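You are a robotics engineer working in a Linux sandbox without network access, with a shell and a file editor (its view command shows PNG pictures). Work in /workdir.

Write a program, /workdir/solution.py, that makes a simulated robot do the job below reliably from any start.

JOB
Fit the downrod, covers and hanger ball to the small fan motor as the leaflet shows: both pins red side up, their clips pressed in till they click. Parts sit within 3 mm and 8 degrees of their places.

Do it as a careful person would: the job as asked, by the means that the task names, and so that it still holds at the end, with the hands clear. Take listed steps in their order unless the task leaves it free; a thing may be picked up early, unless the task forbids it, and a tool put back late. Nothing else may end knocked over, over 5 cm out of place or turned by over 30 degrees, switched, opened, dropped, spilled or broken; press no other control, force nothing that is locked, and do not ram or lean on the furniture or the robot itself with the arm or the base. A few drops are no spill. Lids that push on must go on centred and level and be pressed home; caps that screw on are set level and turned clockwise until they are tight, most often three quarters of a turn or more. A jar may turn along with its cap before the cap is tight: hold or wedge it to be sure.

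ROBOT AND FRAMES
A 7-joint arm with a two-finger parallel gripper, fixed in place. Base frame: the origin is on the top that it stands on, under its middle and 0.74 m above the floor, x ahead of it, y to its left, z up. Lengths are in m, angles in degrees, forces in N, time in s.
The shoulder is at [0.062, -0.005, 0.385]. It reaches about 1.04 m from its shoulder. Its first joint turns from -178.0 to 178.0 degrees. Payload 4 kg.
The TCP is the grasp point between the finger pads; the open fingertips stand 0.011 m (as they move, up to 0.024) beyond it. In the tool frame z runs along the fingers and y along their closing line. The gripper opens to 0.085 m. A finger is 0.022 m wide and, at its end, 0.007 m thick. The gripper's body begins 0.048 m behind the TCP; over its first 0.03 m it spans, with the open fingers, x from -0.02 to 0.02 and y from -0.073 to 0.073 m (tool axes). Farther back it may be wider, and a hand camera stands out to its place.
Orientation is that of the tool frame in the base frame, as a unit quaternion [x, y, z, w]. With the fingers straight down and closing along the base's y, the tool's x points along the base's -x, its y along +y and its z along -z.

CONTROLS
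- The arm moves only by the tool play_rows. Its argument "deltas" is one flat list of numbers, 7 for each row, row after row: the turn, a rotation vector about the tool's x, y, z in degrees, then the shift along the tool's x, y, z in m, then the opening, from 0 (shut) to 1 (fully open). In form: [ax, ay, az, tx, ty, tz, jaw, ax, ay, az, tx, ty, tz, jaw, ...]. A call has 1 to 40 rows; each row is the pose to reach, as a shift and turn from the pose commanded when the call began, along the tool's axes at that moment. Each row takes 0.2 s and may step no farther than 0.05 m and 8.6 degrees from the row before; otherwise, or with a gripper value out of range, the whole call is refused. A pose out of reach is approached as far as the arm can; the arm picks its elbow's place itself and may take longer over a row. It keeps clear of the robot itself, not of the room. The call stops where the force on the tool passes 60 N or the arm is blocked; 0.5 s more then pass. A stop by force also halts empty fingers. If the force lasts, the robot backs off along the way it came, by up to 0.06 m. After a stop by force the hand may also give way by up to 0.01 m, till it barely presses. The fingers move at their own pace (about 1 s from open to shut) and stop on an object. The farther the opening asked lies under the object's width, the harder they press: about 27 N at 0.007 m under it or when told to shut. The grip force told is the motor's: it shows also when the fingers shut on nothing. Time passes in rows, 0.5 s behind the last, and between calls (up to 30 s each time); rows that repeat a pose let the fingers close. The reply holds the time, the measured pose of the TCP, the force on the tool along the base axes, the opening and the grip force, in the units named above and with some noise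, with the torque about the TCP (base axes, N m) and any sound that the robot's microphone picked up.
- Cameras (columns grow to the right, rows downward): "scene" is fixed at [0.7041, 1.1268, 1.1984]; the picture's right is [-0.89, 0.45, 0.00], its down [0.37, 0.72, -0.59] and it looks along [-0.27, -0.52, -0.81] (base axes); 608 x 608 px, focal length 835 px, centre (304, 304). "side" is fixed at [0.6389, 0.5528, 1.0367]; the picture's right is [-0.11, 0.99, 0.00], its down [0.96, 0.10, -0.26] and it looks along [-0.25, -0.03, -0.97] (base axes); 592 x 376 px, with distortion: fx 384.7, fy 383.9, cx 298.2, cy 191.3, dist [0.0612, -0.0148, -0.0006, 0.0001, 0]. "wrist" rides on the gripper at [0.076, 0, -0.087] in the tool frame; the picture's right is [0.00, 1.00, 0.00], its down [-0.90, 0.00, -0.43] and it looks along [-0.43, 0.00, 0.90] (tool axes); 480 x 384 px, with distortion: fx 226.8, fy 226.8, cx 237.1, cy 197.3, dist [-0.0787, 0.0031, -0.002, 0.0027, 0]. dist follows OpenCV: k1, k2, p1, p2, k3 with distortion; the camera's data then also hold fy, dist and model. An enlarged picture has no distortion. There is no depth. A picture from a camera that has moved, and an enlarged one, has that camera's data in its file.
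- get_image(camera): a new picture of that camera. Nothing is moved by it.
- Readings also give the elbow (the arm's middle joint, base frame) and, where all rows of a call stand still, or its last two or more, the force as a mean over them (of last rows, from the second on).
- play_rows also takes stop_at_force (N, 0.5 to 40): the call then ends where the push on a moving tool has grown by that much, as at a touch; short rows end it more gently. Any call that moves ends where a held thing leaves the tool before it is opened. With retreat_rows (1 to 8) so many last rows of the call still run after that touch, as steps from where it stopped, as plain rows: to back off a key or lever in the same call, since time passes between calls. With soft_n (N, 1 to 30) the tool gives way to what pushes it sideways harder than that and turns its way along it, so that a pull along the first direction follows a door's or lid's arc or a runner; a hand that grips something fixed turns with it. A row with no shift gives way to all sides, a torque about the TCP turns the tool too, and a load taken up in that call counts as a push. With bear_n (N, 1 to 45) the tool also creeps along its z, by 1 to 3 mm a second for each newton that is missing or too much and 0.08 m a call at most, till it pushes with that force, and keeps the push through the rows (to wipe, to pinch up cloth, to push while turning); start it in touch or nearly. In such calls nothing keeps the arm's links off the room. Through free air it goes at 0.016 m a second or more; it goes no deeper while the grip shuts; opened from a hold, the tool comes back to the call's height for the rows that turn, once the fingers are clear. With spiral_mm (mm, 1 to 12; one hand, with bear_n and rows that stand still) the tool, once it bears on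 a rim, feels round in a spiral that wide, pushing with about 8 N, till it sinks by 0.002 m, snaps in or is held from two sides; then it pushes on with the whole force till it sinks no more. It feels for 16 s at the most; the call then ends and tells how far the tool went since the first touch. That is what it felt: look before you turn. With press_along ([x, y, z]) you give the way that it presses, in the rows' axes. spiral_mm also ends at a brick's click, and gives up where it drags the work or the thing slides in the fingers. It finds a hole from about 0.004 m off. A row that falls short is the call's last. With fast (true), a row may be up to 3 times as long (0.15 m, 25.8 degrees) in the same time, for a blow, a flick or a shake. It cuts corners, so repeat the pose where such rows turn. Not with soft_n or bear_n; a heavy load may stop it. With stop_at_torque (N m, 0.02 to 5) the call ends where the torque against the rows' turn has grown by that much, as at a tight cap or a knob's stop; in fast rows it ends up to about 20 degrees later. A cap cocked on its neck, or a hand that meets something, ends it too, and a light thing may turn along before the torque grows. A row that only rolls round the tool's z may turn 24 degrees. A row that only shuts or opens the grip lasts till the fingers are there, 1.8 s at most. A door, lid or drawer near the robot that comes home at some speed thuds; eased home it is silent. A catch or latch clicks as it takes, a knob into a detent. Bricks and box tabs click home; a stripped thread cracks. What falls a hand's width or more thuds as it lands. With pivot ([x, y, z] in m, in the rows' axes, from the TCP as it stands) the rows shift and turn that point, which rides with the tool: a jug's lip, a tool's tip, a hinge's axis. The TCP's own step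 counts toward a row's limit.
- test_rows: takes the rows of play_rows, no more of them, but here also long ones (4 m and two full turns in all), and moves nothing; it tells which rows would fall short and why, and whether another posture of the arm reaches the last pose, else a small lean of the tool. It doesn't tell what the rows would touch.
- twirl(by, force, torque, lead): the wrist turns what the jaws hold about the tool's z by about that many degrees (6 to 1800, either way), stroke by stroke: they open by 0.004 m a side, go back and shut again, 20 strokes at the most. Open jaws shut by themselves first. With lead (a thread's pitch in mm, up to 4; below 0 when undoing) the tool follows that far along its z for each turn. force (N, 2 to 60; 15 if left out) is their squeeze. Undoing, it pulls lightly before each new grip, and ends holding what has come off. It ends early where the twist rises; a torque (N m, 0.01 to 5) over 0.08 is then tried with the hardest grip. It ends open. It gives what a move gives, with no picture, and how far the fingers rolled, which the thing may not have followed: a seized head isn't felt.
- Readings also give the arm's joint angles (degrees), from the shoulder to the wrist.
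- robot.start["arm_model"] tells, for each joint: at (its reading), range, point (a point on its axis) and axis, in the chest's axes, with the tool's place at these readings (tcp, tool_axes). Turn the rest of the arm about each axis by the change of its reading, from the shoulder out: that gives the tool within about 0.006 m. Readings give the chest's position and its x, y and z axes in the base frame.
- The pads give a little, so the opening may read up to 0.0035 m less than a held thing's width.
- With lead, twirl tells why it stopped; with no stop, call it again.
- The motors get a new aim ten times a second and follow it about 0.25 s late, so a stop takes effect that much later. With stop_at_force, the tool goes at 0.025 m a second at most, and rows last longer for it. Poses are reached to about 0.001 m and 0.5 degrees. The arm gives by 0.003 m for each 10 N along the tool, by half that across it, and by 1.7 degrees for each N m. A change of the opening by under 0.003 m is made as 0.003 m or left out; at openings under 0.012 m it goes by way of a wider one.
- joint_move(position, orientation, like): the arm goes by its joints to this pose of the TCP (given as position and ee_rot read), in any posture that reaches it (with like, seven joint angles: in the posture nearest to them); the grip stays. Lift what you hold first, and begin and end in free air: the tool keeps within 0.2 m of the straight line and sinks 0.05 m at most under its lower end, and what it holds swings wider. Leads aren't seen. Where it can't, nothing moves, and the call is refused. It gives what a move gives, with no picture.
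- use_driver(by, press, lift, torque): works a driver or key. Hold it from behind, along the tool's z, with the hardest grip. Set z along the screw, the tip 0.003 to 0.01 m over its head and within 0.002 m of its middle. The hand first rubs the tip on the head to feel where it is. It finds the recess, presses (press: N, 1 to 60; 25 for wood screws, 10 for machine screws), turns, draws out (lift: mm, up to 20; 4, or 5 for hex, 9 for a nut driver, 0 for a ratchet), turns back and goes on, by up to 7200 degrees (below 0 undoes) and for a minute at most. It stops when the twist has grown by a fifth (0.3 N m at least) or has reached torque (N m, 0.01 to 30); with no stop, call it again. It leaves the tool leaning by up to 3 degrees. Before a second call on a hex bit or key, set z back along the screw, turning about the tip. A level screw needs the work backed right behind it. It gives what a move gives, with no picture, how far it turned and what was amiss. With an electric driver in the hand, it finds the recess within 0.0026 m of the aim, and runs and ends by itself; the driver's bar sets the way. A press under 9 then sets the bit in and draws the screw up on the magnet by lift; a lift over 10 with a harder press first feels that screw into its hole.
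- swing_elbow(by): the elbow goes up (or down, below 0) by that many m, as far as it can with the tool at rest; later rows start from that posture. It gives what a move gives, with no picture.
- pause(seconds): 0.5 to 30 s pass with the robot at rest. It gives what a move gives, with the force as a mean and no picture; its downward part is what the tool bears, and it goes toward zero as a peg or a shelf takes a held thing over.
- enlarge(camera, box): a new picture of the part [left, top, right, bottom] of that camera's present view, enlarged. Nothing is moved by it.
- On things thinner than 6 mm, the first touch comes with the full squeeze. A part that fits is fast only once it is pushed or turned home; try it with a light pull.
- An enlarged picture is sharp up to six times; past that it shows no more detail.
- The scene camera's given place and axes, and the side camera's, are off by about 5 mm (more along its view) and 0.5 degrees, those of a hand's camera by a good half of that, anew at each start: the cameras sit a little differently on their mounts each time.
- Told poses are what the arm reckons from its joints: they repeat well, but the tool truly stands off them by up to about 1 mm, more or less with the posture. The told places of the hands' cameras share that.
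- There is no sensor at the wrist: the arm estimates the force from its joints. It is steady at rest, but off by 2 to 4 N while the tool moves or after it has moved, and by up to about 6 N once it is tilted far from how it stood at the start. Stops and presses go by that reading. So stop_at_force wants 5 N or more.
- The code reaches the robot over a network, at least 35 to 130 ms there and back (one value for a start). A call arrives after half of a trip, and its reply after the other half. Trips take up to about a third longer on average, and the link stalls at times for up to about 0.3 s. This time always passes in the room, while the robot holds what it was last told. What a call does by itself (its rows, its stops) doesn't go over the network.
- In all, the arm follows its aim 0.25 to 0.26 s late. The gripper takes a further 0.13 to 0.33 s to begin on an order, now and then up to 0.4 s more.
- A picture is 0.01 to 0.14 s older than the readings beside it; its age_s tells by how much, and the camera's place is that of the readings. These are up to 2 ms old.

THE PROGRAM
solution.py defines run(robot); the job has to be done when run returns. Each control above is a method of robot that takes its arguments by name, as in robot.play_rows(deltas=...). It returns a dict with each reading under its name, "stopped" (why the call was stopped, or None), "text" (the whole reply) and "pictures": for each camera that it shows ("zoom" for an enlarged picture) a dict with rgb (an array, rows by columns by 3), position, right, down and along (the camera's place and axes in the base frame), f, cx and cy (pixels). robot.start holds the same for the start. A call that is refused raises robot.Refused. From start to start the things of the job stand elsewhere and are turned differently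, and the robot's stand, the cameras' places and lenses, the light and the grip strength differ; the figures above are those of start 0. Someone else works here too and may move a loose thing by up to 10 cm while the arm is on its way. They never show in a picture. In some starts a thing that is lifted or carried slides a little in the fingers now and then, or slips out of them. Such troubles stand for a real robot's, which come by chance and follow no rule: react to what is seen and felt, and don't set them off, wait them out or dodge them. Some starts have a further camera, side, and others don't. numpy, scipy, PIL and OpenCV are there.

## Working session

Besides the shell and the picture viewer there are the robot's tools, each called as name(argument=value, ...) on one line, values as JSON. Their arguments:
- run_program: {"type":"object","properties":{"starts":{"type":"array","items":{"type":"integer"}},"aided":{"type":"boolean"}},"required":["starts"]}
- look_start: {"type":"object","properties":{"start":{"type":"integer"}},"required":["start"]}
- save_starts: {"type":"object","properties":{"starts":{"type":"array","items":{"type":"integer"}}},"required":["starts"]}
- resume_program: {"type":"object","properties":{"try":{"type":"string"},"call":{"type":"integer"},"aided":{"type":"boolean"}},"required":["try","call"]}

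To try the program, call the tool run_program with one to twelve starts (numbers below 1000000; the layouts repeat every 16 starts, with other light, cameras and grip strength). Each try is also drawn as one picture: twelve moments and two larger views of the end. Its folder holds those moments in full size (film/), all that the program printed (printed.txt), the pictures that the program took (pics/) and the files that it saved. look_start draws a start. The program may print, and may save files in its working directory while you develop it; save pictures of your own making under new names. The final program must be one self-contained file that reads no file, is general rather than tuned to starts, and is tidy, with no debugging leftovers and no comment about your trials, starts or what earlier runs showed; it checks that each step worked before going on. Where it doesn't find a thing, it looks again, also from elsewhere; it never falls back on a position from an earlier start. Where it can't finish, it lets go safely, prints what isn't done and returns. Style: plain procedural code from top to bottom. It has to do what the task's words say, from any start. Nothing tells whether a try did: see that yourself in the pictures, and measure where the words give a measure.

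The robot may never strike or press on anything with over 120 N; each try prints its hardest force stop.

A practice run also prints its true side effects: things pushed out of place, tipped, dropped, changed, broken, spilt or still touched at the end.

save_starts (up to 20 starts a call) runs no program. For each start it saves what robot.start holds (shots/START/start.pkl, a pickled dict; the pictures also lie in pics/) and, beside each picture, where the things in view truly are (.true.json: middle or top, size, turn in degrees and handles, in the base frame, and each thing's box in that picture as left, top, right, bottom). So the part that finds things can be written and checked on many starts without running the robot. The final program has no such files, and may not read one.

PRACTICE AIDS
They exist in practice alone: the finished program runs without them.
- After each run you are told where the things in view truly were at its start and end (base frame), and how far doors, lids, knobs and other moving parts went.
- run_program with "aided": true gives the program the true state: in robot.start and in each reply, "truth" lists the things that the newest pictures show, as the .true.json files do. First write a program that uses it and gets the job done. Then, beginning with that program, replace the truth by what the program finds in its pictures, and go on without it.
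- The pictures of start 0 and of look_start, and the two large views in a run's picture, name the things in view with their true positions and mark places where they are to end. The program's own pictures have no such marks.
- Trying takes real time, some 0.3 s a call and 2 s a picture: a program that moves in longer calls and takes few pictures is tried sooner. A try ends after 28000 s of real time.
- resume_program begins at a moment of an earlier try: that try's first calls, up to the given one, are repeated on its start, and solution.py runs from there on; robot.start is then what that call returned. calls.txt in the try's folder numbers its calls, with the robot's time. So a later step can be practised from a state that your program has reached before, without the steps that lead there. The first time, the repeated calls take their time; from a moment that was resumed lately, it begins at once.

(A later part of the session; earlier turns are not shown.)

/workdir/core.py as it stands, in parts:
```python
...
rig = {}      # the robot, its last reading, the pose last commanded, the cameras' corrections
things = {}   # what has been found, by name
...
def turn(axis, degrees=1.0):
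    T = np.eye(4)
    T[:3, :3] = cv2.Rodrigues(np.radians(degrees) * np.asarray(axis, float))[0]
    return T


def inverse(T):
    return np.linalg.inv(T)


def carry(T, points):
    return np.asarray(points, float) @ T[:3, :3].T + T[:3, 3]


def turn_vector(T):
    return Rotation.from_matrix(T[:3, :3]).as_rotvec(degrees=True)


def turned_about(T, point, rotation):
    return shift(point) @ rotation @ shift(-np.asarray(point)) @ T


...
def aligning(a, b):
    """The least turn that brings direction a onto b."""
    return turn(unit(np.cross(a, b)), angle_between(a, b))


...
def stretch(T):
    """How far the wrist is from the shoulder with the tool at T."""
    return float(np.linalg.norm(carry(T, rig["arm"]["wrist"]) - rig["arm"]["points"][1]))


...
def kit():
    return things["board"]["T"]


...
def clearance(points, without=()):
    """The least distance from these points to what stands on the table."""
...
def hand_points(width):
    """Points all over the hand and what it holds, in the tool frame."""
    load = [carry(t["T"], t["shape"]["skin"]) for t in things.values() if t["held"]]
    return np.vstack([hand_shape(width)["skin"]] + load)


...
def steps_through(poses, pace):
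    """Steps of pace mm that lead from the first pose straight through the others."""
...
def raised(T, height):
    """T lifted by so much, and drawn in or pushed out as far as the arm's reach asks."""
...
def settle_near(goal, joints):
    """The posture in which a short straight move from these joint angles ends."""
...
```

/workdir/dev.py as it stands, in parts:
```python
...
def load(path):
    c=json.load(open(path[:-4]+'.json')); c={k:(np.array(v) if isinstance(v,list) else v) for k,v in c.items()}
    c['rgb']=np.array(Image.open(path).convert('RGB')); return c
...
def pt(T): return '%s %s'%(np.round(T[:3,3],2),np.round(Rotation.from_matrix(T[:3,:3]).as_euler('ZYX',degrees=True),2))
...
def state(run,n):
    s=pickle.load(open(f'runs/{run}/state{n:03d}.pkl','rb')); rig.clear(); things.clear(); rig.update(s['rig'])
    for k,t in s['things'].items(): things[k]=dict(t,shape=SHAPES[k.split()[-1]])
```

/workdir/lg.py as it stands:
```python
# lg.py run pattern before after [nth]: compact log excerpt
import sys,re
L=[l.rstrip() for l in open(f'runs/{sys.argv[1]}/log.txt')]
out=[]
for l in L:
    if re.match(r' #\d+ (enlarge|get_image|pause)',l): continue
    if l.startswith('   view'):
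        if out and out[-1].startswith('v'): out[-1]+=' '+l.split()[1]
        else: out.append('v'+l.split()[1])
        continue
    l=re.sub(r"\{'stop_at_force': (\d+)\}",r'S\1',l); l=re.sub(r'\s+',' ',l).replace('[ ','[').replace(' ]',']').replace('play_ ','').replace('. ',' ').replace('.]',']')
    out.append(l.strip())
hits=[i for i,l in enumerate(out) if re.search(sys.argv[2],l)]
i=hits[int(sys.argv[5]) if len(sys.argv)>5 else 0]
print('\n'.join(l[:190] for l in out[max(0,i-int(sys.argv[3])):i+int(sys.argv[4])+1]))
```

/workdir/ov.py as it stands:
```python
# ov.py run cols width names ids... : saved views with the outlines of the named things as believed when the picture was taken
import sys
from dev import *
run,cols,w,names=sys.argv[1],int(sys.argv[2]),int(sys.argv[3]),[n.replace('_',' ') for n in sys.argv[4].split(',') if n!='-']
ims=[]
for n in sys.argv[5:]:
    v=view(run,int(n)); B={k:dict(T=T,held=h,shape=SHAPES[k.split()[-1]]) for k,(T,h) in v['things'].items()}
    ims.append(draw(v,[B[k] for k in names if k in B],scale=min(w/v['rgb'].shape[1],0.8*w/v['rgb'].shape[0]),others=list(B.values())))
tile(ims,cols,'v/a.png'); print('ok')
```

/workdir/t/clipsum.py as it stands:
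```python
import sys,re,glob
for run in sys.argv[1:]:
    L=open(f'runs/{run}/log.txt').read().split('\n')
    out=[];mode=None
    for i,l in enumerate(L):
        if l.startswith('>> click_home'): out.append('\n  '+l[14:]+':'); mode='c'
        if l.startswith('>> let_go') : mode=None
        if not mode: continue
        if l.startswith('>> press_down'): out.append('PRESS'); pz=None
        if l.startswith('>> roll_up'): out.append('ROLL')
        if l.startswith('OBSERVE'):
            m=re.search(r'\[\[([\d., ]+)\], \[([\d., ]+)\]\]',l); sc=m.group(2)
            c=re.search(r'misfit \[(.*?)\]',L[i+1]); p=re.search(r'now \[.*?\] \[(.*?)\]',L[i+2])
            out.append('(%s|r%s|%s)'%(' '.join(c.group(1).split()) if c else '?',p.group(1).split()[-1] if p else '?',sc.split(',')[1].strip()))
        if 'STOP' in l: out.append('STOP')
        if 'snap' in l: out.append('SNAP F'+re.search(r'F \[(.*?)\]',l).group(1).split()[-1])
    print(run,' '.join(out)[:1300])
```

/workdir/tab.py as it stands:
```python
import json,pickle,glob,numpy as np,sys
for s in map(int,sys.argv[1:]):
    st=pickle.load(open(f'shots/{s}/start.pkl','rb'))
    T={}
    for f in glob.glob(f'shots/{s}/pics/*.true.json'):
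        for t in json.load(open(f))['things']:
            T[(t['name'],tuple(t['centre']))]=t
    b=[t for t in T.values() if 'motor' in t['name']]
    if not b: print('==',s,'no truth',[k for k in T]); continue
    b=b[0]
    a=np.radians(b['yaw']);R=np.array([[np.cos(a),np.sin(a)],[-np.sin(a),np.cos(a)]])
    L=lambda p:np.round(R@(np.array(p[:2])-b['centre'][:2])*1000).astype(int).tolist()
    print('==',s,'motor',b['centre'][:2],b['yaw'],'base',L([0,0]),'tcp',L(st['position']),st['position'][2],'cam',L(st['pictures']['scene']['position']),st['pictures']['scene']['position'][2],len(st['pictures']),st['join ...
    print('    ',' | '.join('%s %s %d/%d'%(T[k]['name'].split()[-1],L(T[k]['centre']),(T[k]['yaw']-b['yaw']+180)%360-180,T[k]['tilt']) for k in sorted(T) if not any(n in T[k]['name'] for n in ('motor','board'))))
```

View /workdir/v/b.png

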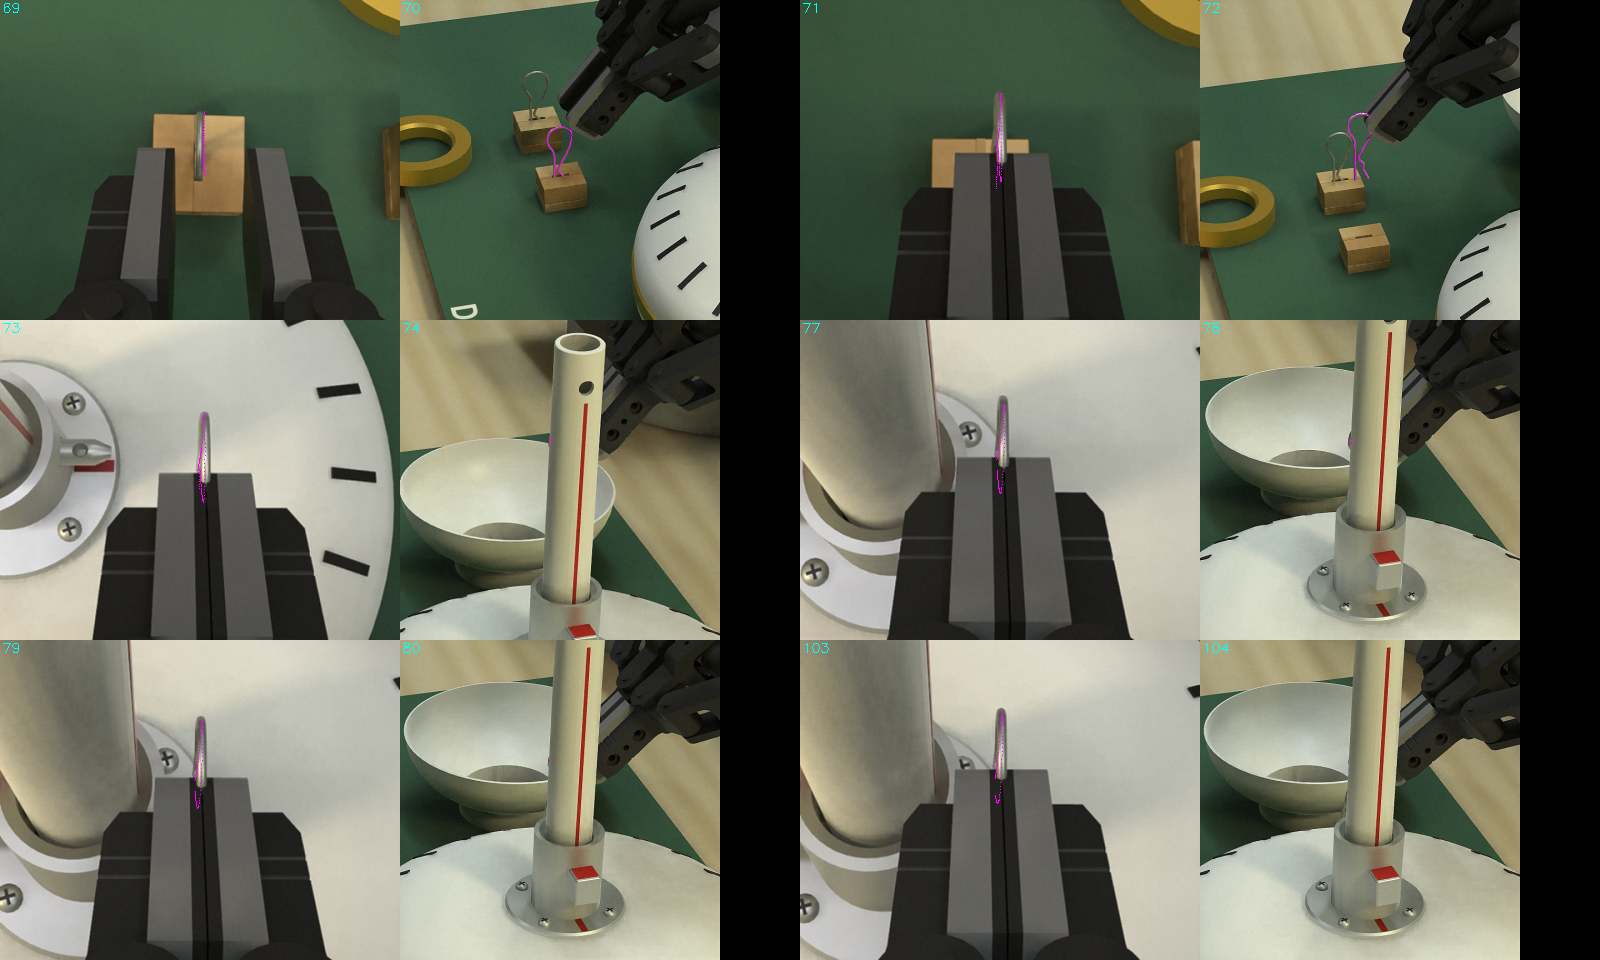

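```bash
cd /workdir; rm -f v/a.png; python3 ov.py 016_start113 4 400 lower_clip,lower_pin 68 69 70 72 75 77 78 80 && echo ok
```

```text
ok
ok
```

View /workdir/v/a.png

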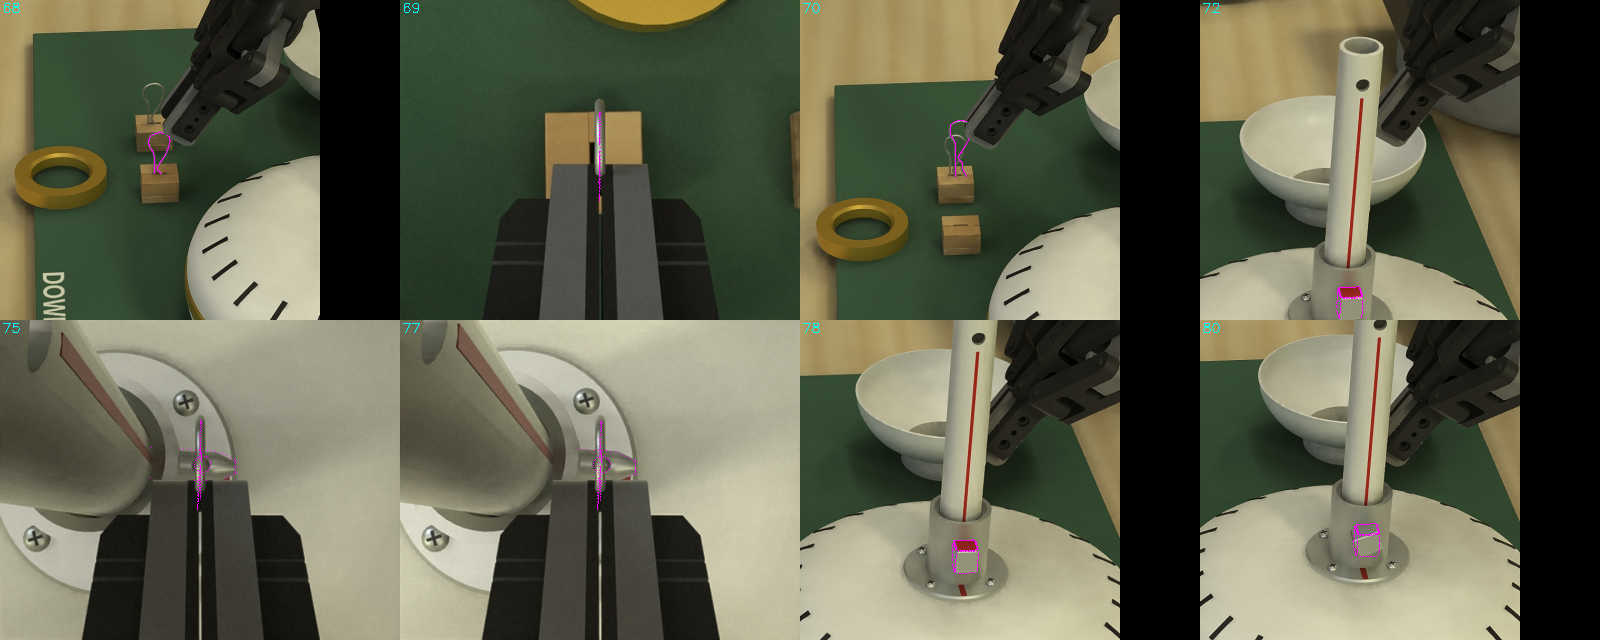

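```bash
cd /workdir
python3 lg.py 016_start115 ">> lift rod" 9 12 | cut -c1-190; echo; python3 lg.py 016_start112 ">> lift cover" 6 16 | cut -c1-190; echo; python3 lg.py 016_start124 "TROUBLE the cover" 8 12 | cut -c1-170
```

```text
v27 28
OBSERVE ok ['rod'] [] [0.97] [[0.98, 0.82], [0.96, 0.76]] drift [-0.2 -0.1 0.1] [0 -0 0]
rod change [0.3 0.3 -0.1] [0.4 -0 -0.1] now [175 65.4 9.1] [24.9 0.1 0.1]
#56 S8 t 72.6 [175.2 65.5 171.9] [24.6 -0.4 -179.9] F [-0.3 -0.7 -1.3] w 40.4
v29 30
OBSERVE ok ['rod'] [] [0.98] [[0.98, 0.82], [0.98, 0.6]] drift [-0.4 -0.1 0.3] [-0 -0 0]
rod change [0.2 -0 -0] [0.2 -0.1 -0] now [175.1 65.4 9] [25.1 -0 0.1]
#60 S8 t 76.7 [175.6 66 157.1] [25 -0.2 179.9] F [0.1 -0.8 0.3] w 40.4
#61 t 78.6 [175.8 66.1 158] [25 -0.2 -180] F [-0.8 -0.8 2.6] w 20.4
>> lift rod
#62 t 81.5 [175 65.8 202.2] [25 -0.2 -180] F [-1.1 -0.1 -2.6] w 20.4
v31 32
OBSERVE ok ['rod'] [] [0.84] [[0.82, 0.64], [0.86, 0.74]] drift [-0.8 -0.2 0.4] [0 -0 0]
rod change [0.6 0.4 -1.8] [-0.1 -0.2 0.1] now [174.4 65.8 52.5] [24.9 -0.1 0.2]
>> bring_in rod
#66 t 84.6 [175.1 66.2 280] [25 -0.2 -180] F [0 -0.7 -3.1] w 20.4
#67 joint t 86.8 [0.2 -0.1 289.3] [0 0.5 179.7] F [1.6 -0.1 -1] w 20.4 [20 25 0 97 0 58 25]
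v33 34
OBSERVE BAD ['rod'] ['motor'] [0.45, 0.66] [[0.58, 0.64], [0.23, 0.55]] drift [0 0 0] [0 0 0]
rod change [0 0 0] [0 0 -0] now [-1.3 -0.4 139.4] [0 0.6 -0] misfit [48.4 1.3 0.6]
v35 36
OBSERVE BAD ['rod'] ['motor'] [0.4, 0.65] [[0.52, 0.66], [0.19, 0.55]] drift [0 0 0] [0 0 0]

#233 S8 t 328.6 [177.1 -14.4 110.9] [-29.6 -50.4 179.7] F [-1.6 1.5 -1.3] w 56.4
v99 100
OBSERVE ok ['cover'] [] [0.9] [[0.86, 0.92], [0.93, 0.69]] drift [-0 -0.9 0.6] [0 -0.1 0]
cover change [0.2 0.3 0.1] [0 0 -0] now [186 -18.9 8.6] [0.1 -0.2 -0]
#237 S8 t 332.8 [176.7 -14.8 95.9] [-30 -50 -179.9] F [-1.9 -0.7 -0.5] w 56.4
#238 t 334.9 [176.7 -14.8 96.1] [-30 -50 -179.9] F [-1.4 0.6 0] w 35.9
>> lift cover
#239 t 337.9 [176.8 -15.2 141.6] [-30 -50 -179.9] F [1.2 0 -2.9] w 35.9
v101 102
OBSERVE ok ['cover'] [] [0.94] [[0.92, 0.77], [0.96, 0.79]] drift [-0.1 -1.1 0.8] [0 -0.2 0]
cover change [0.4 -0.4 -0.1] [0 -0.3 -0.3] now [186.1 -19.5 53.3] [0.2 -0.2 -0]
>> bring_in cover
>> stand_tall
TROUBLE the arm found no clear way
>> free_hand
>> lay_down cover
>> stand_tall
TROUBLE the arm found no clear way
>> free_hand
>> lay_down cover
>> stand_tall
TROUBLE the arm found no clear way
>> free_hand

v123 124
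OBSERVE BAD ['cover', 'rod'] ['motor'] [0.47, 0.74, 0.0] [[0.84, 0.07], [0.0, 0.0]] drift [1.6 -0.3 2.9] [-0 0.3 -0]
cover change [-0 0 0] [-0 0 -0] now [0.1 0.4 82.3] [0.8 -1.2 -0.1] misfit [0.2 0.3 0.3]
rod change [-0 0 0] [-0 0 -0] now [0.1 0.2 91.2] [1.1 -1.4 -0.2] misfit [0.2 0.2 1.8]
v125 126
OBSERVE BAD ['cover', 'rod'] ['motor'] [0.48, 0.76, 0.0] [[0.58, 0.14], [0.0, 0.0]] drift [1.6 -0.3 2.9] [-0 0.3 -0]
cover change [-0 0 0] [-0 0 -0] now [0.1 0.4 82.3] [0.8 -1.2 -0.1] misfit [0.2 0.3 0.3]
rod change [-0 0 0] [-0 0 -0] now [0.1 0.2 91.2] [1.1 -1.4 -0.2] misfit [0.2 0.2 1.8]
TROUBLE the cover is not seen in the fingers
>> free_hand
>> let_go cover
#314 t 491.3 [7.8 -2.7 171.2] [166.3 -40.2 179.4] F [-1.4 -1 -0.6] w 56.1
#315 t 493.7 [7.5 -3.1 220.8] [166.3 -40.2 179.4] F [-1 -0.7 -1.6] w 56.1
PLAN cover cpu 3 ('[7.1 -1.9 88.6] [165 -42 -180]', 'cost 0', 'direct')
>> pick cover
#316 t 499.3 [7 -2.4 310.3] [166.3 -40 179.4] F [-0.4 -0.6 -1.7] w 56.1
#317 joint t 504.5 [5.2 -1 309.9] [166.4 -40.1 179.4] F [-0.7 -0.1 -0.5] w 56.1 [56 17 20 124 -108 0 99]
#318 t 506.2 [7.9 0.7 216] [166.7 -39.4 179] F [-0.4 0.7 -0.9] w 56.1
v127 128
OBSERVE ok ['cover', 'rod'] ['motor'] [0.67, 0.89, 0.0] [[0.67, 0.28], [0.0, 0.0]] drift [0.8 -0.1 0.6] [0 -0 0]
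cover change [1 -0.2 -0.9] [0 0.9 0.3] now [1 0.2 81.4] [0.8 -0.3 0.2] misfit [-0.7 0.9 0.5]
```

```bash
cd /workdir; rm -f v/a.png; python3 ov.py 016_start115 4 400 rod,motor 31 32 33 34 && cp v/a.png v/b.png && python3 ov.py 016_start124 4 400 cover,rod 119 120 123 124 && python3 -c "
from PIL import Image; import numpy as np
a=np.array(Image.open('v/b.png'));b=np.array(Image.open('v/a.png'));Image.fromarray(np.vstack([a,b])).save('v/a.png')" && echo ok; cat t/r1.py
```

```text
ok
ok
ok
from dev import *
import time
state('015_start99',319)
print(rig['joints'], pt(inverse(kit())@rig['aim']))
way,goal,place=choose_plan('canopy')
way=aimed('canopy',way,goal[0])
G=shift(0,0,45)@things['canopy']['T']@way['onto']
print(pt(inverse(kit())@G),pt(inverse(kit())@things['canopy']['T']),postures(G,rig['joints']),stretch(G),rig['arm']['span'])
rig['width']=20
P=hand_points(20)
for end in postures(G,rig['joints']):
  for level in (0,160,220,280,340,400):
    up=climb(rig['aim'],rig['joints'],level,P); dn=climb(G,end,level,P)
    print(level, up and up[1].round(), dn and dn[1].round(), up and dn and swing_is_clear(up[1],dn[1],P))
t=time.time(); print(len(list(routes(G))),time.time()-t)
end=postures(G,rig['joints'])[0]
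for level in (280,400):
    up=climb(rig['aim'],rig['joints'],level,P); dn=climb(G,end,level,P)
    for q in np.linspace(up[1],dn[1],9):
        T=chain(q)[0]; print(q.round(), pt(inverse(kit())@T), round(clearance(carry(T,P))), round(arm_clearance(q)))
```

View /workdir/v/a.png

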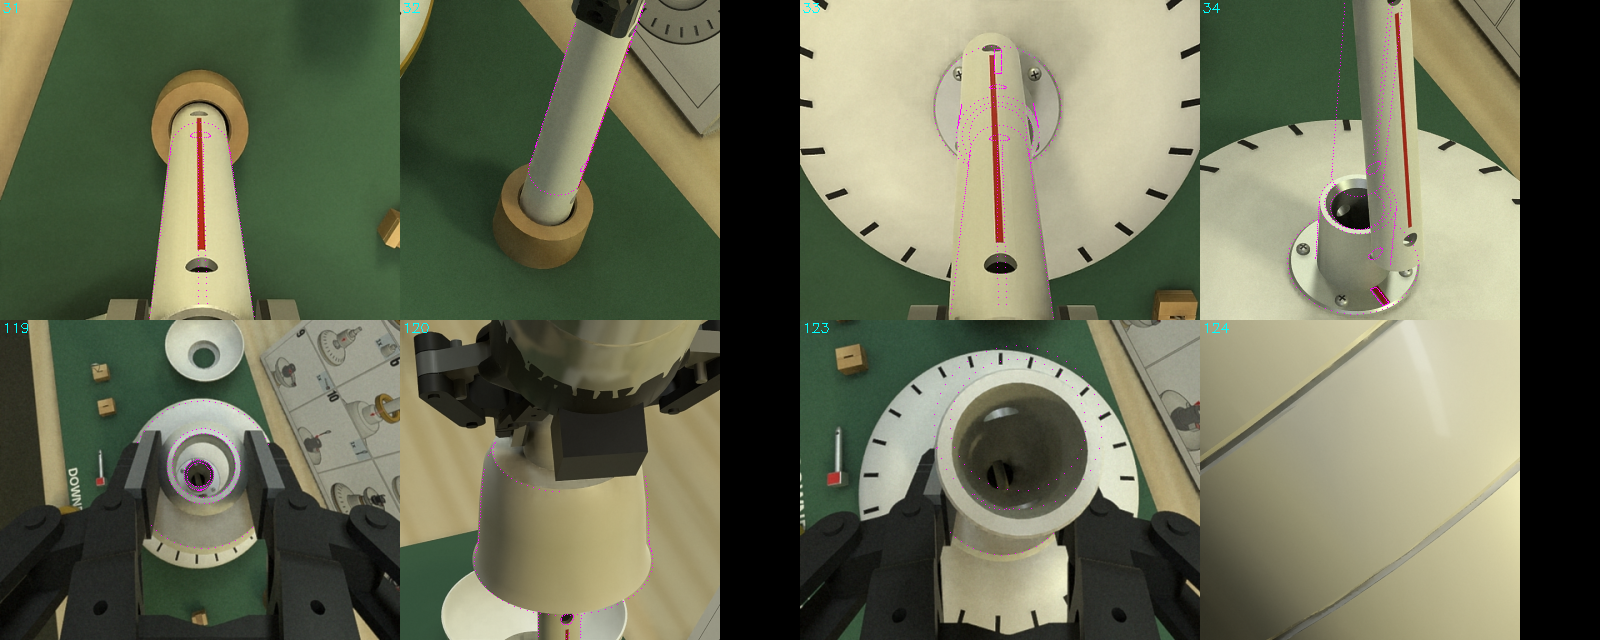

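```bash
cd /workdir; cat > t/r2.py <<'E'
from dev import *
import time,sys
run,st,vw=sys.argv[1],int(sys.argv[2]),int(sys.argv[3])
state(run,st)
d=pickle.load(open(f'runs/{run}/view{vw:03d}.pkl','rb'))
rig.update(tool=d['tool'],aim=d['tool'],joints=d['joints'],width=d['width'])
for k,(T,h) in d['things'].items(): things[k].update(T=T,held=h)
print(rig['joints'], pt(inverse(kit())@rig['aim']), stretch(rig['aim']),rig['arm']['span'], rig['arm']['range'].tolist())
P=hand_points(rig['width'])
print('room',clearance(carry(rig['aim'],P)))
for level in (160,220,280,340,400):
    for share in (0,.4,.8):
        T=rig['aim']; h=level-T[2,3]; erect=turn_vector(aligning(T[:3,2],-Z))
        poses=[T, raised(T, min(40.0, 0.4 * h)), raised(turned_about(T, T[:3, 3], turn(erect, share)), h)]
        e=settle_near(poses[-1],rig['joints'])
        print(level,share,None if e is None else e.round(),round(min(clearance(carry(s,P)) for s in steps_through(poses,15))))
E
ls runs/016_start112/state*; python3 -m t.r2 016_start112 $(ls runs/016_start112/state* | tail -1 | grep -o '[0-9]*.pkl' | cut -c1-3) 101; python3 lg.py 016_start112 ">> pick cover" 1 5 | cut -c1-150; python3 lg.py 016_start117 ">> slide_home lower pin" 4 36 | grep -v "^v\|^rod ch" | sed 's/change \[[^]]*\] \[[^]]*\]//' | cut -c1-170
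```

```text
runs/016_start112/state055.pkl
runs/016_start112/state093.pkl
runs/016_start112/state160.pkl
runs/016_start112/state225.pkl
[ 86.8  56.1  17.8 100.7 172.8  22.9 164.7] [176.7  -15.24 141.18] [ -29.97  -50.03 -179.9 ] 476.63885201237997 735.2267859708688 [[-175.0, 175.0], [-6.0, 126.0], [-175.0, 175.0], [2.0, 145.0], [-175.0, 175.0], [-117.0, 117.0], [-175.0, 175.0]]
room 24.79563959561998
160 0 [ 87.  54.  18. 101. 173.  21. 165.] 25
160 0.4 [ 79.  52.  10.  83. 178. -17. 167.] 25
160 0.8 [ 73.  61.   5.  53. 177. -57. 170.] 25
220 0 [ 88.  47.  20. 101. 174.  14. 166.] 25
220 0.4 [ 79.  46.  11.  81. 178. -24. 168.] 25
220 0.8 [ 73.  57.   6.  49. 176. -64. 171.] 25
280 0 [ 89.  40.  21.  99. 174.   6. 167.] 25
280 0.4 [ 80.  42.  12.  77. 177. -32. 169.] 25
280 0.8 [ 74.  55.   7.  43. 176. -72. 171.] 25
340 0 [ 91.  35.  24.  96. 175.  -3. 168.] 25
340 0.4 [ 80.  38.  13.  72. 177. -41. 170.] 25
340 0.8 [ 73.  54.   8.  34. 175. -83. 171.] 25
400 0 [ 92.  30.  26.  91. 175. -12. 169.] 25
400 0.4 [ 80.  36.  14.  65. 176. -50. 170.] 25
400 0.8 [ 72.  57.   9.  16. 174. -97. 171.] 25
PLAN cover cpu 7 ('[-4.6 -8 87.5] [60 -50 180]', 'cost 8', 'direct')
>> pick cover
#226 t 311.5 [-18.7 51.2 155.2] [89.7 34.8 -179.3] F [-1.2 0.2 -3] w 56.4
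#227 t 315.6 [-19.3 51.3 280.4] [89.7 34.7 -179.3] F [-2.1 -0 -1.7] w 56.4
#228 joint t 322.8 [178.1 -14 279.7] [-30.3 -50.3 -179.3] F [0.2 -1 -2] w 56.4 [88 40 20 99 169 6 172]
#229 t 324.6 [178.6 -14.4 140.6] [-30.5 -50.3 -179.2] F [-0.6 -0.6 -2.5] w 56.4
v97 98
OBSERVE ok ['lower pin', 'rod'] ['motor'] [0.68, 0.96, 0.75] [[0.69, 0.99], [0.0, 0.0]] drift [0 -0.3 -0] [0 -0 -0]
lower pin  now [64.1 0.1 105.7] [-0.2 -0.5 -0.1] misfit [48.1 1.3 0.6]
#156 S8 t 214.7 [83.8 -2.3 127.5] [-1.6 24.1 -178.8] F [1 -0.6 -0.2] w 12.0
>> slide_home lower pin
#157 {'stop_at_force': 7.037037037037037} t 217.6 [68.1 -2.2 127.1] [-1.5 24.1 -178.8] F [1.1 -1.3 0.1] w 12.0
OBSERVE ok ['lower pin', 'rod'] ['motor'] [0.8, 0.92, 0.67] [[0.8, 0.81], [0.0, 0.0]] drift [0.1 0.1 0.1] [0 -0 0]
lower pin  now [45 -0.7 106.4] [1 -0.4 -0.1] misfit [29 0.9 1.1]
#161 {'stop_at_force': 7.037037037037037} t 223.3 [52.5 -1.8 127.5] [-1.6 24 -178.9] F [-0.6 0.2 -1.8] w 12.0
OBSERVE ok ['lower pin', 'rod'] ['motor'] [0.83, 0.77, 0.75] [[0.83, 0.67], [0.0, 0.0]] drift [0 0.1 0] [0 -0 -0]
lower pin  now [29 -0.6 106.5] [0.4 -0.5 -0.2] misfit [13 0.8 0.7]
#165 {'stop_at_force': 7.037037037037037} t 227.3 [49 -1.8 127.5] [-1.6 23.8 -178.9] F [0.8 -0.9 -0.8] w 12.0 STOP row 7: the force on the tool changed by
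OBSERVE ok ['motor'] [] [0.7] [[0.7, 0.31], [0.0, 0.0]] drift [0.1 0.1 0.3] [0 -0 -0]
motor  now [0.4 -0.1 0] [0.1 -0 0]
OBSERVE ok ['lower pin', 'rod'] ['motor'] [0.86, 0.67, 0.71] [[0.87, 0.66], [0.0, 0.0]] drift [0.1 0.2 0.4] [0 -0 -0]
lower pin  now [24.2 -0.6 105.7] [0.2 -0.1 -0] misfit [7.8 1.4 0.2]
#171 S15 t 231.9 [51.6 -2 127.1] [-1.7 23.9 -178.8] F [0.4 -1.1 0.6] w 12.0
OBSERVE ok ['lower pin', 'rod'] ['motor'] [0.87, 0.56, 0.69] [[0.87, 0.66], [0.0, 0.0]] drift [0.2 0 0.3] [0.1 -0 -0]
lower pin  now [26 -0.8 105.3] [-0.4 0.1 0.3] misfit [9.6 1.9 0.6]
#175 S12 t 236.2 [51.1 -1 128.1] [-1.1 23.4 -179] F [1.8 -2.1 -4.4] w 12.0
#176 {'stop_at_force': 7.407407407407407} t 238.6 [45.4 0 128.5] [-0.9 23.5 -178.8] F [0.8 -0.3 -2.3] w 12.0 STOP row 8: the force on the tool changed by
OBSERVE ok ['motor'] [] [0.72] [[0.72, 0.31], [0.0, 0.0]] drift [0.6 0.2 0.1] [0.1 -0 -0]
motor  now [-3.6 1.2 0] [0.4 -0 0]
OBSERVE ok ['lower pin', 'rod'] ['motor'] [0.84, 0.71, 0.74] [[0.85, 0.66], [0.0, 0.0]] drift [0.7 0.1 0.1] [0.1 -0 -0]
lower pin  now [20.3 0.8 105.5] [-0.4 -1.3 -0.4] misfit [7.9 1.6 1.5]
#182 S15 t 243.5 [45.8 -0.5 128.1] [-1.7 24.2 -179.1] F [-2.5 1.1 -5.1] w 12.0
OBSERVE ok ['lower pin', 'rod'] ['motor'] [0.88, 0.63, 0.73] [[0.88, 0.66], [0.0, 0.0]] drift [0.8 -0.1 0] [0.1 -0 -0]
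lower pin  now [21 0.6 105.6] [-0.4 -1.3 -0.3] misfit [8.6 1.5 1.5]
```

```bash
cd /workdir
for s in 112 113 114 119 122 124 125 126; do echo -n "$s: "; awk '/>> slide_home/{m=$3" "$4; printf "| %s ", m} />> let_go/{m=""} m&&/STOP/{printf "STOP "} m&&/change.*misfit/&&$0~m{match($0,/misfit \[[^]]*\]/); s=substr($0,RSTART+8,RLENGTH-9); split(s,a," "); printf "%s ", a[1]}' runs/016_start$s/log.txt | cut -c1-400; echo; done; python3 lg.py 016_start120 "PLAN lower pin" 0 30 | grep -v "^v" | sed 's/change \[[^]]*\] \[[^]]*\]//' | cut -c1-170; grep RECOG runs/016_start127/log.txt | grep pin | cut -c1-150; python3 tab.py 15
```

```text
112: | rod  0.2 | lower pin 30.6 14.1 | lower pin -0.2 

113: | rod  0.3 | lower pin 30.4 13.7 -0.8 

114: | rod  -0.7 | lower pin STOP 34.7 37.8 20.8 5.2 0. | cover  1. | ring  0.1 | canopy  0.1 | ball  -0.1 

119: | rod  0. | lower pin 29. 13.6 0.4 | cover  0.3 | ring  1. | canopy  0.4 | ball  STOP 29.2 32.4 0.6 | upper pin 30.9 14.4 0.1 

122: | rod  STOP 28.8 31.4 STOP 29.1 31.9 0. | lower pin 29.9 13.7 | lower pin -0. | cover  -0.6 | cover  0.1 | ring  0.4 | canopy  0.3 | ball  0.1 | upper pin 30.8 14.4 0.3 

124: | rod  0.2 | lower pin 29.3 12.3 -1.7 | lower pin -0. | cover  0.2 0.2 | cover  -0.1 | ring  -0.9 | canopy  0.6 | ball  0.3 | upper pin STOP 32.7 36. 20.7 6.2 0.1 

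125: | rod  0.2 | lower pin 30.6 13.9 -0.5 | cover  0.5 | ring  0.3 | canopy  0.9 | ball  0.4 | upper pin 30.6 14.8 -0.1 

126: | rod  0.1 | lower pin 29.2 12.9 -0.3 

PLAN lower pin cpu 1 None
PLAN lower pin cpu 1 ('[20.9 0 21.8] [0 25 180]', 'cost 90', 'direct')
>> pick lower pin
#125 t 166.3 [1.1 0.7 289.6] [0.8 -0.4 179.7] F [-0.6 1.3 1.2] w 24.4
#126 joint t 173.0 [330.3 -154.3 159.6] [-116 6.2 -155.2] F [-0.5 0.6 1.2] w 24.4 [20 77 2 21 -9 57 -88]
#127 t 174.4 [330.2 -154.3 87.3] [-116 6 -155.4] F [-1.2 0.9 1.8] w 24.4
OBSERVE ok ['lower pin'] [] [0.65] [[0.53, 0.95], [0.73, 1.0]] drift [-0.4 -0.8 -0.2] [0 -0 0]
lower pin  now [345.3 -147.7 16.1] [-126.7 -16.2 -0.2]
#131 S8 t 179.2 [329.2 -154 55.2] [-116 6.6 -155.3] F [-1.2 0.9 1.5] w 24.4
OBSERVE ok ['lower pin'] [] [0.65] [[0.55, 1.0], [0.76, 0.57]] drift [-0.5 -1 -0.3] [-0 -0 0]
lower pin  now [346.2 -146.8 15.5] [-127.3 -15.2 -0.7]
PLAN lower pin cpu 1 ('[20.9 0 23.4] [0 25 180]', 'cost 96', 'direct')
>> pick lower pin
#135 t 183.1 [329.1 -153.1 130.2] [-116.1 6.4 -155.3] F [-0.4 0.6 0.3] w 24.4
#136 joint t 184.0 [329.3 -152.5 130] [-116.8 7.5 -155.2] F [-1.1 -0.3 1.4] w 24.4 [19 78 2 24 -10 53 -88]
#137 t 185.3 [329.5 -152.6 86.6] [-116.8 7.5 -155.2] F [-0.6 -0.2 1.3] w 24.4
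OBSERVE ok ['lower pin'] [] [0.68] [[0.59, 0.99], [0.76, 1.0]] drift [-0.4 -0.2 -0.1] [0 -0 0]
lower pin  now [345.9 -146.9 14.6] [-128 -13.7 0.4]
PLAN lower pin cpu 1 None
PLAN lower pin cpu 1 None
PLAN lower pin cpu 3 ('[18.6 -0 24.9] [180 -18 180]', 'cost 94', 'place [61.3 -155.8 16] [-85.2 -7.4 -0]')
>> pick lower pin
#141 joint t 202.4 [329.6 -150 85.9] [59.6 -2.7 154.6] F [-0.6 0 1.3] w 24.4 [21 80 -2 27 3 48 82]
OBSERVE ok ['lower pin'] [] [0.73] [[0.69, 1.0], [0.78, 1.0]] drift [0.2 -0.3 0.2] [0 0 -0]
lower pin  now [346.4 -147.1 15.1] [-128.5 -12.8 0.3]
#145 S8 t 207.1 [328.9 -150.5 56.3] [59.5 -2.9 153.9] F [-1.4 -0.1 1.5] w 24.4
RECOGNISE lower pin True q 0.84 tint 0.87 [ 258.6 -124.5   17.1] [-88.2  -6.1   0. ] [84 56 73 52]
RECOGNISE upper pin False q 0.36 tint 0.73 [ 248.8 -201.3   15.9] [-110.    -6.5   90. ] [27 33 36 23 25 26 34 24 23 33 29 26 23 30 32 24]
RECOGNISE upper pin False q 0.34 tint 0.58 [ 242.6 -191.4   15.9] [-0.  -6.5 90. ] [28 24 30 26 21 22 23 22 27 26 34 32 18 20 25 22]
RECOGNISE upper pin False q 0.39 tint 0.76 [ 264.6 -185.    15.9] [160.   -6.5   0. ] [37 31 26 25 37 31 28 21 39 31 28 25 30 18 24 22]
RECOGNISE upper pin False q 0.37 tint 0.69 [  39.8 -190.9   15.9] [180.   -6.5  90. ] [21 31 37 27 16 19 27 21 22 32 35 25 19 22 25 20]
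RECOGNISE upper pin False q 0.29 tint 0.56 [-232.1 -192.2   15.9] [-0.  -6.5 90. ] [24 28 26 29 15 21 25 29 23 26 28 27 19 19 24 18]
RECOGNISE upper pin False q 0.31 tint 0.53 [-310.1 -191.6   15.9] [-0.  -6.5 90. ] [27 28 29 27 17 21 22 31 20 23 27 26 16 18 18 18]
RECOGNISE upper pin False q 0.30 tint 0.49 [-121.1 -191.9   15.9] [-0.  -6.5 90. ] [22 25 25 26 16 20 19 20 21 24 26 22 16 19 16 30]
RECOGNISE upper pin False q 0.35 tint 0.59 [ -99.4 -192.1   15.9] [-0.  -6.5 90. ] [22 29 28 35 17 26 21 26 23 25 28 34 15 22 20 19]
RECOGNISE upper pin False q 0.32 tint 0.46 [-172.5 -192.2   15.9] [-0.  -6.5 90. ] [23 31 28 29 16 26 24 28 21 27 28 32 18 24 22 22]
RECOGNISE upper pin False q 0.35 tint 0.49 [-343.  -188.9   15.9] [170.   -6.5  90. ] [20 33 27 32 20 31 24 35 24 32 28 31 23 28 27 32]
RECOGNISE upper pin False q 0.35 tint 0.54 [ -56.4 -192.3   15.9] [-0.  -6.5 90. ] [26 30 31 35 21 27 26 31 26 30 30 35 18 26 24 30]
RECOGNISE upper pin False q 0.40 tint 0.71 [  51.4 -192.6   15.9] [180.   -6.5  90. ] [26 40 32 31 24 38 30 29 24 36 34 29 23 34 28 26]
RECOGNISE upper pin False q 0.34 tint 0.61 [ 242.8 -192.2   15.9] [-0.  -6.5 90. ] [24 31 34 32 22 27 28 24 27 27 34 29 24 24 30 32]
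RECOGNISE upper pin False q 0.30 tint 0.6 [ 151.4 -191.8   15.9] [-0.  -6.5 90. ] [25 24 30 26 19 24 23 27 22 24 30 30 19 20 23 22]
RECOGNISE upper pin False q 0.38 tint 0.64 [ 263.  -191.9   15.9] [180.   -6.5  90. ] [25 34 38 30 25 30 30 24 26 38 34 28 21 29 31 24]
RECOGNISE upper pin False q 0.34 tint 0.48 [-163.3 -193.1   15.9] [-0.  -6.5 90. ] [23 32 32 31 20 28 29 29 21 29 30 34 16 25 21 30]
RECOGNISE upper pin False q 0.34 tint 0.58 [-315.2 -193.3   15.9] [-0.  -6.5 90. ] [24 30 33 32 21 28 26 28 26 29 33 34 17 28 21 24]
RECOGNISE upper pin False q 0.35 tint 0.57 [-311.2 -196.9   15.9] [180.   -6.5  90. ] [24 31 35 29 19 32 24 28 29 35 30 29 22 32 24 25]
RECOGNISE upper pin False q 0.29 tint 0.5 [-362.5 -184.5   15.9] [-90.   -6.5  90. ] [24 29 28 29 17 28 24 21 19 23 24 27 20 26 22 26]
RECOGNISE upper pin False q 0.42 tint 0.69 [-90.1 134.5  15.9] [10.  -6.5 90. ] [40 32 26 42 28 38 36 37 26 38 32 36 24 31 28 28]
RECOGNISE upper pin False q 0.42 tint 0.45 [-66.3 130.5  15.9] [180.   -6.5  90. ] [29 33 34 29 24 32 31 26 30 35 40 29 26 33 31 42]
RECOGNISE upper pin False q 0.33 tint 0.61 [-174.2 -127.5   15.9] [30.  -6.5 90. ] [27 31 32 33]
RECOGNISE upper pin False q 0.40 tint 0.62 [-81.9 134.   15.9] [170.   -6.5  90. ] [36 40 36 35 24 28 32 31 31 38 33 38 34 39 31 39]
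RECOGNISE upper pin False q 0.27 tint 0.58 [-325.3  131.5   15.9] [180.   -6.5  90. ] [21 27 26 24 20 24 26 22 22 22 24 27 20 22 25 26]
RECOGNISE upper pin False q 0.41 tint 0.68 [-357.8   66.1   15.9] [-90.   -6.5  90. ] [36 41 37 34 22 31 28 25 38 40 41 31 21 20 27 15]
RECOGNISE upper pin False q 0.25 tint 0.54 [-274.5  135.3   15.9] [10.  -6.5 90. ] [15 23 19 24 17 18 19 19 20 23 22 25 18 21 23 22]
RECOGNISE upper pin False q 0.42 tint 0.59 [-89.4 131.7  15.9] [180.   -6.5  90. ] [28 34 33 27 29 33 27 24 29 39 31 28 28 42 32 37]
== 15 motor [0.282, 0.44] 90.0 base [-440, 282] tcp [29, 163] 0.3799 cam [850, -598] 0.906 3 [79.1, 24.0, -5.5, 80.9, 2.3, 75.2, 95.3]
     cover [-5, -173] 12/0 | pin [257, -108] -88/6 | pin [251, -197] 65/19 | leaflet [35, 262] 3/0 | ball [275, 55] -30/0 | downrod [175, 65] 25/0 | clip [-204, -112] 0/2 | clip [-144, -112] 0/2 | ring [-218, 45] 20/0 | canopy [-352, 4] -1/0
```

```bash
cd /workdir; python3 tab.py 8 | tail -1; python3 lg.py 016_start120 "PLAN lower pin" 0 60 | grep  "^v" | tr '\n' ';'; grep -B3 "RECOGNISE upper pin" runs/016_start127/log.txt | grep view | head -3 | tr '\n' ';';  grep -B3 "RECOGNISE.*pin True" runs/016_start120/log.txt | grep "view\|RECOG" | cut -c1-170;  python3 lg.py 016_start120 "TROUBLE the fingers" 8 8 | cut -c1-140; python3 lg.py 016_start114 "TROUBLE the upper pin slipped" 12 8 | cut -c1-150
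```

```text
== 8 no truth [('short downrod', (0.588, 0.352, 0.085)), ('cross pin', (0.858, 0.34, 0.013)), ('coupling cover', (0.714, 0.211, 0.053)), ('trim ring', (0.344, -0.121, 0.014)), ('white canopy', (0.329, 0.07, 0.035)), ('hanger ball', (0.666, 0.416, 0.035)), ('cross pin', (0.814, 0.232, 0.016)), ('spring clip', (0.445, -0.041, 0.034))]
v64 65;v66 67;v68 69;v70 71;v72 73;   view 20 wrist;   view 21 scene;   view 22 wrist;   view 24 wrist
   view 25 scene
RECOGNISE lower pin True q 0.61 tint 0.96 [ 249.7 -195.8   11.2] [-90.4  17.2   0.8] [48 31 43 35 36 35 38 37 58 30 41 31 61 45 47 41]
   view 43 wrist
   view 44 scene
RECOGNISE upper pin True q 0.62 tint 0.85 [ 346.5 -148.2   17.5] [-126.5  -16.6   -0.4] [55 42 44 33 62 50 51 44 53 38 43 34 43 39 34 31]
lower pin change [-0 0.5 0.6] [-0.5 0.9 -0.1] now [346.4 -147.1 15.1] [-128.5 -12.8 0.3]
#145 S8 t 207.1 [328.9 -150.5 56.3] [59.5 -2.9 153.9] F [-1.4 -0.1 1.5] w 24.4
v72 73
OBSERVE ok ['lower pin'] [] [0.81] [[0.79, 1.0], [0.84, 0.62]] drift [0.3 -0.4 0.5] [0 -0 -0]
lower pin change [-0.3 -0.2 0.1] [-1.2 2.4 -1.4] now [346.5 -146.7 15.2] [-129.7 -10.3 -0.8]
#149 S8 t 211.5 [329.1 -150.7 40.5] [58 -5.9 155] F [-0.4 0.9 2.3] w 24.4
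#150 t 217.1 [329.3 -151 42.8] [58 -5.9 155] F [-0.4 -0.1 3.5] w 4.8
#151 t 218.5 [329.6 -150.6 40.8] [57.8 -6.1 155.4] F [-0.6 0.4 1.6] w 23.9
TROUBLE the fingers did not close on the lower pin
>> free_hand
#152 t 220.8 [329.8 -150.9 91.6] [57.9 -6.1 155.3] F [0.3 0.8 0.7] w 23.9
PLAN lower pin cpu 1 None
PLAN lower pin cpu 1 None
PLAN lower pin cpu 1 None
PLAN lower pin cpu 2 None
PLAN lower pin cpu 1 None
PLAN lower pin cpu 1 None
v157 158
OBSERVE ok ['upper pin'] [] [0.86] [[0.84, 1.0], [0.87, 0.88]] drift [-0.9 0.2 -0.4] [0 -0 0]
upper pin change [0.7 -0.1 -0.9] [-0.3 0.9 -0.5] now [-67 -139.5 15.8] [80.3 -4.7 0.7]
#387 S8 t 581.7 [-64.3 -131.6 37.5] [-99.5 5.2 178.8] F [2.3 1.8 -1.2] w 23.9
#388 t 583.1 [-64.4 -131.6 38.9] [-99.5 4.8 179.1] F [2.3 1.9 -0.9] w 12.2
>> lift upper pin
#389 t 586.0 [-64.1 -131.9 83.4] [-99.5 4.7 179.2] F [2 1.8 -0.1] w 12.2
v159 160
OBSERVE ok ['upper pin'] [] [0.82] [[0.76, 1.0], [0.87, 0.78]] drift [-0.8 0.3 -0.2] [0 -0 0]
upper pin change [-0.2 -0.1 -0] [0.1 -0.5 -0.3] now [-67 -139.6 61.5] [80.6 -5.2 0.5]
>> bring_in upper pin
#393 t 590.1 [-63.8 -131.2 204.6] [-99.5 4.7 179.2] F [1.4 2.5 1] w 4.6 STOP row 6: the held thing left the tool; th {'heard': 'thud'}
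TROUBLE the upper pin slipped out of the fingers
>> free_hand
#394 t 592.5 [-63.8 -131.1 254.5] [-99.5 4.7 179.2] F [2.5 0.3 0.6] w 4.6
>> search
#395 joint t 597.3 [-16.1 -152.9 353.8] [-176.1 -9.8 -179.9] F [2.3 2.7 -1.3] w 4.6 [3 24 -1 87 0 60 0]
v161 162 163
RECOGNISE upper pin False q 0.41 tint 0.61 [133.3 -200.6 15.9] [-10 -6.5 90] [23 41 30 35 25 39 28 29 23 34 26 32 24 35 30 30]
v164 165
RECOGNISE upper pin False q 0.39 tint 0.79 [-40.5 -179.7 15.9] [180 -6.5 90] [27 37 28 37 28 39 32 33 28 32 29 35 28 32 31 36]
```

```bash
cd /workdir; rm -f v/a.png v/b.png; python3 ov.py 016_start120 4 400 lower_pin 64 65 72 73 && cp v/a.png v/b.png && python3 ov.py 016_start127 4 400 - 19 22 23 24 && cp v/a.png v/c.png && python3 ov.py 016_start114 4 400 - 161 163 && python3 -c "
from PIL import Image; import numpy as np
L=[np.array(Image.open('v/%s.png'%k)) for k in 'bca'];W=max(l.shape[1] for l in L);Image.fromarray(np.vstack([np.pad(l,((0,0),(0,W-l.shape[1]),(0,0))) for l in L])).save('v/a.png')" && echo ok; ls runs/016_start114/ | grep -v "^view"; ls runs/016_start114/film
```

```text
ok
ok
ok
ok
calls.txt
film
film.png
log.txt
pics
printed.txt
solution.py
state050.pkl
state088.pkl
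state147.pkl
state218.pkl
state256.pkl
state297.pkl
state337.pkl
state376.pkl
00_0s.png
01_23s.png
02_59s.png
03_85s.png
04_109s.png
05_160s.png
06_207s.png
07_287s.png
08_371s.png
09_470s.png
10_668s.png
11_736s.png
```

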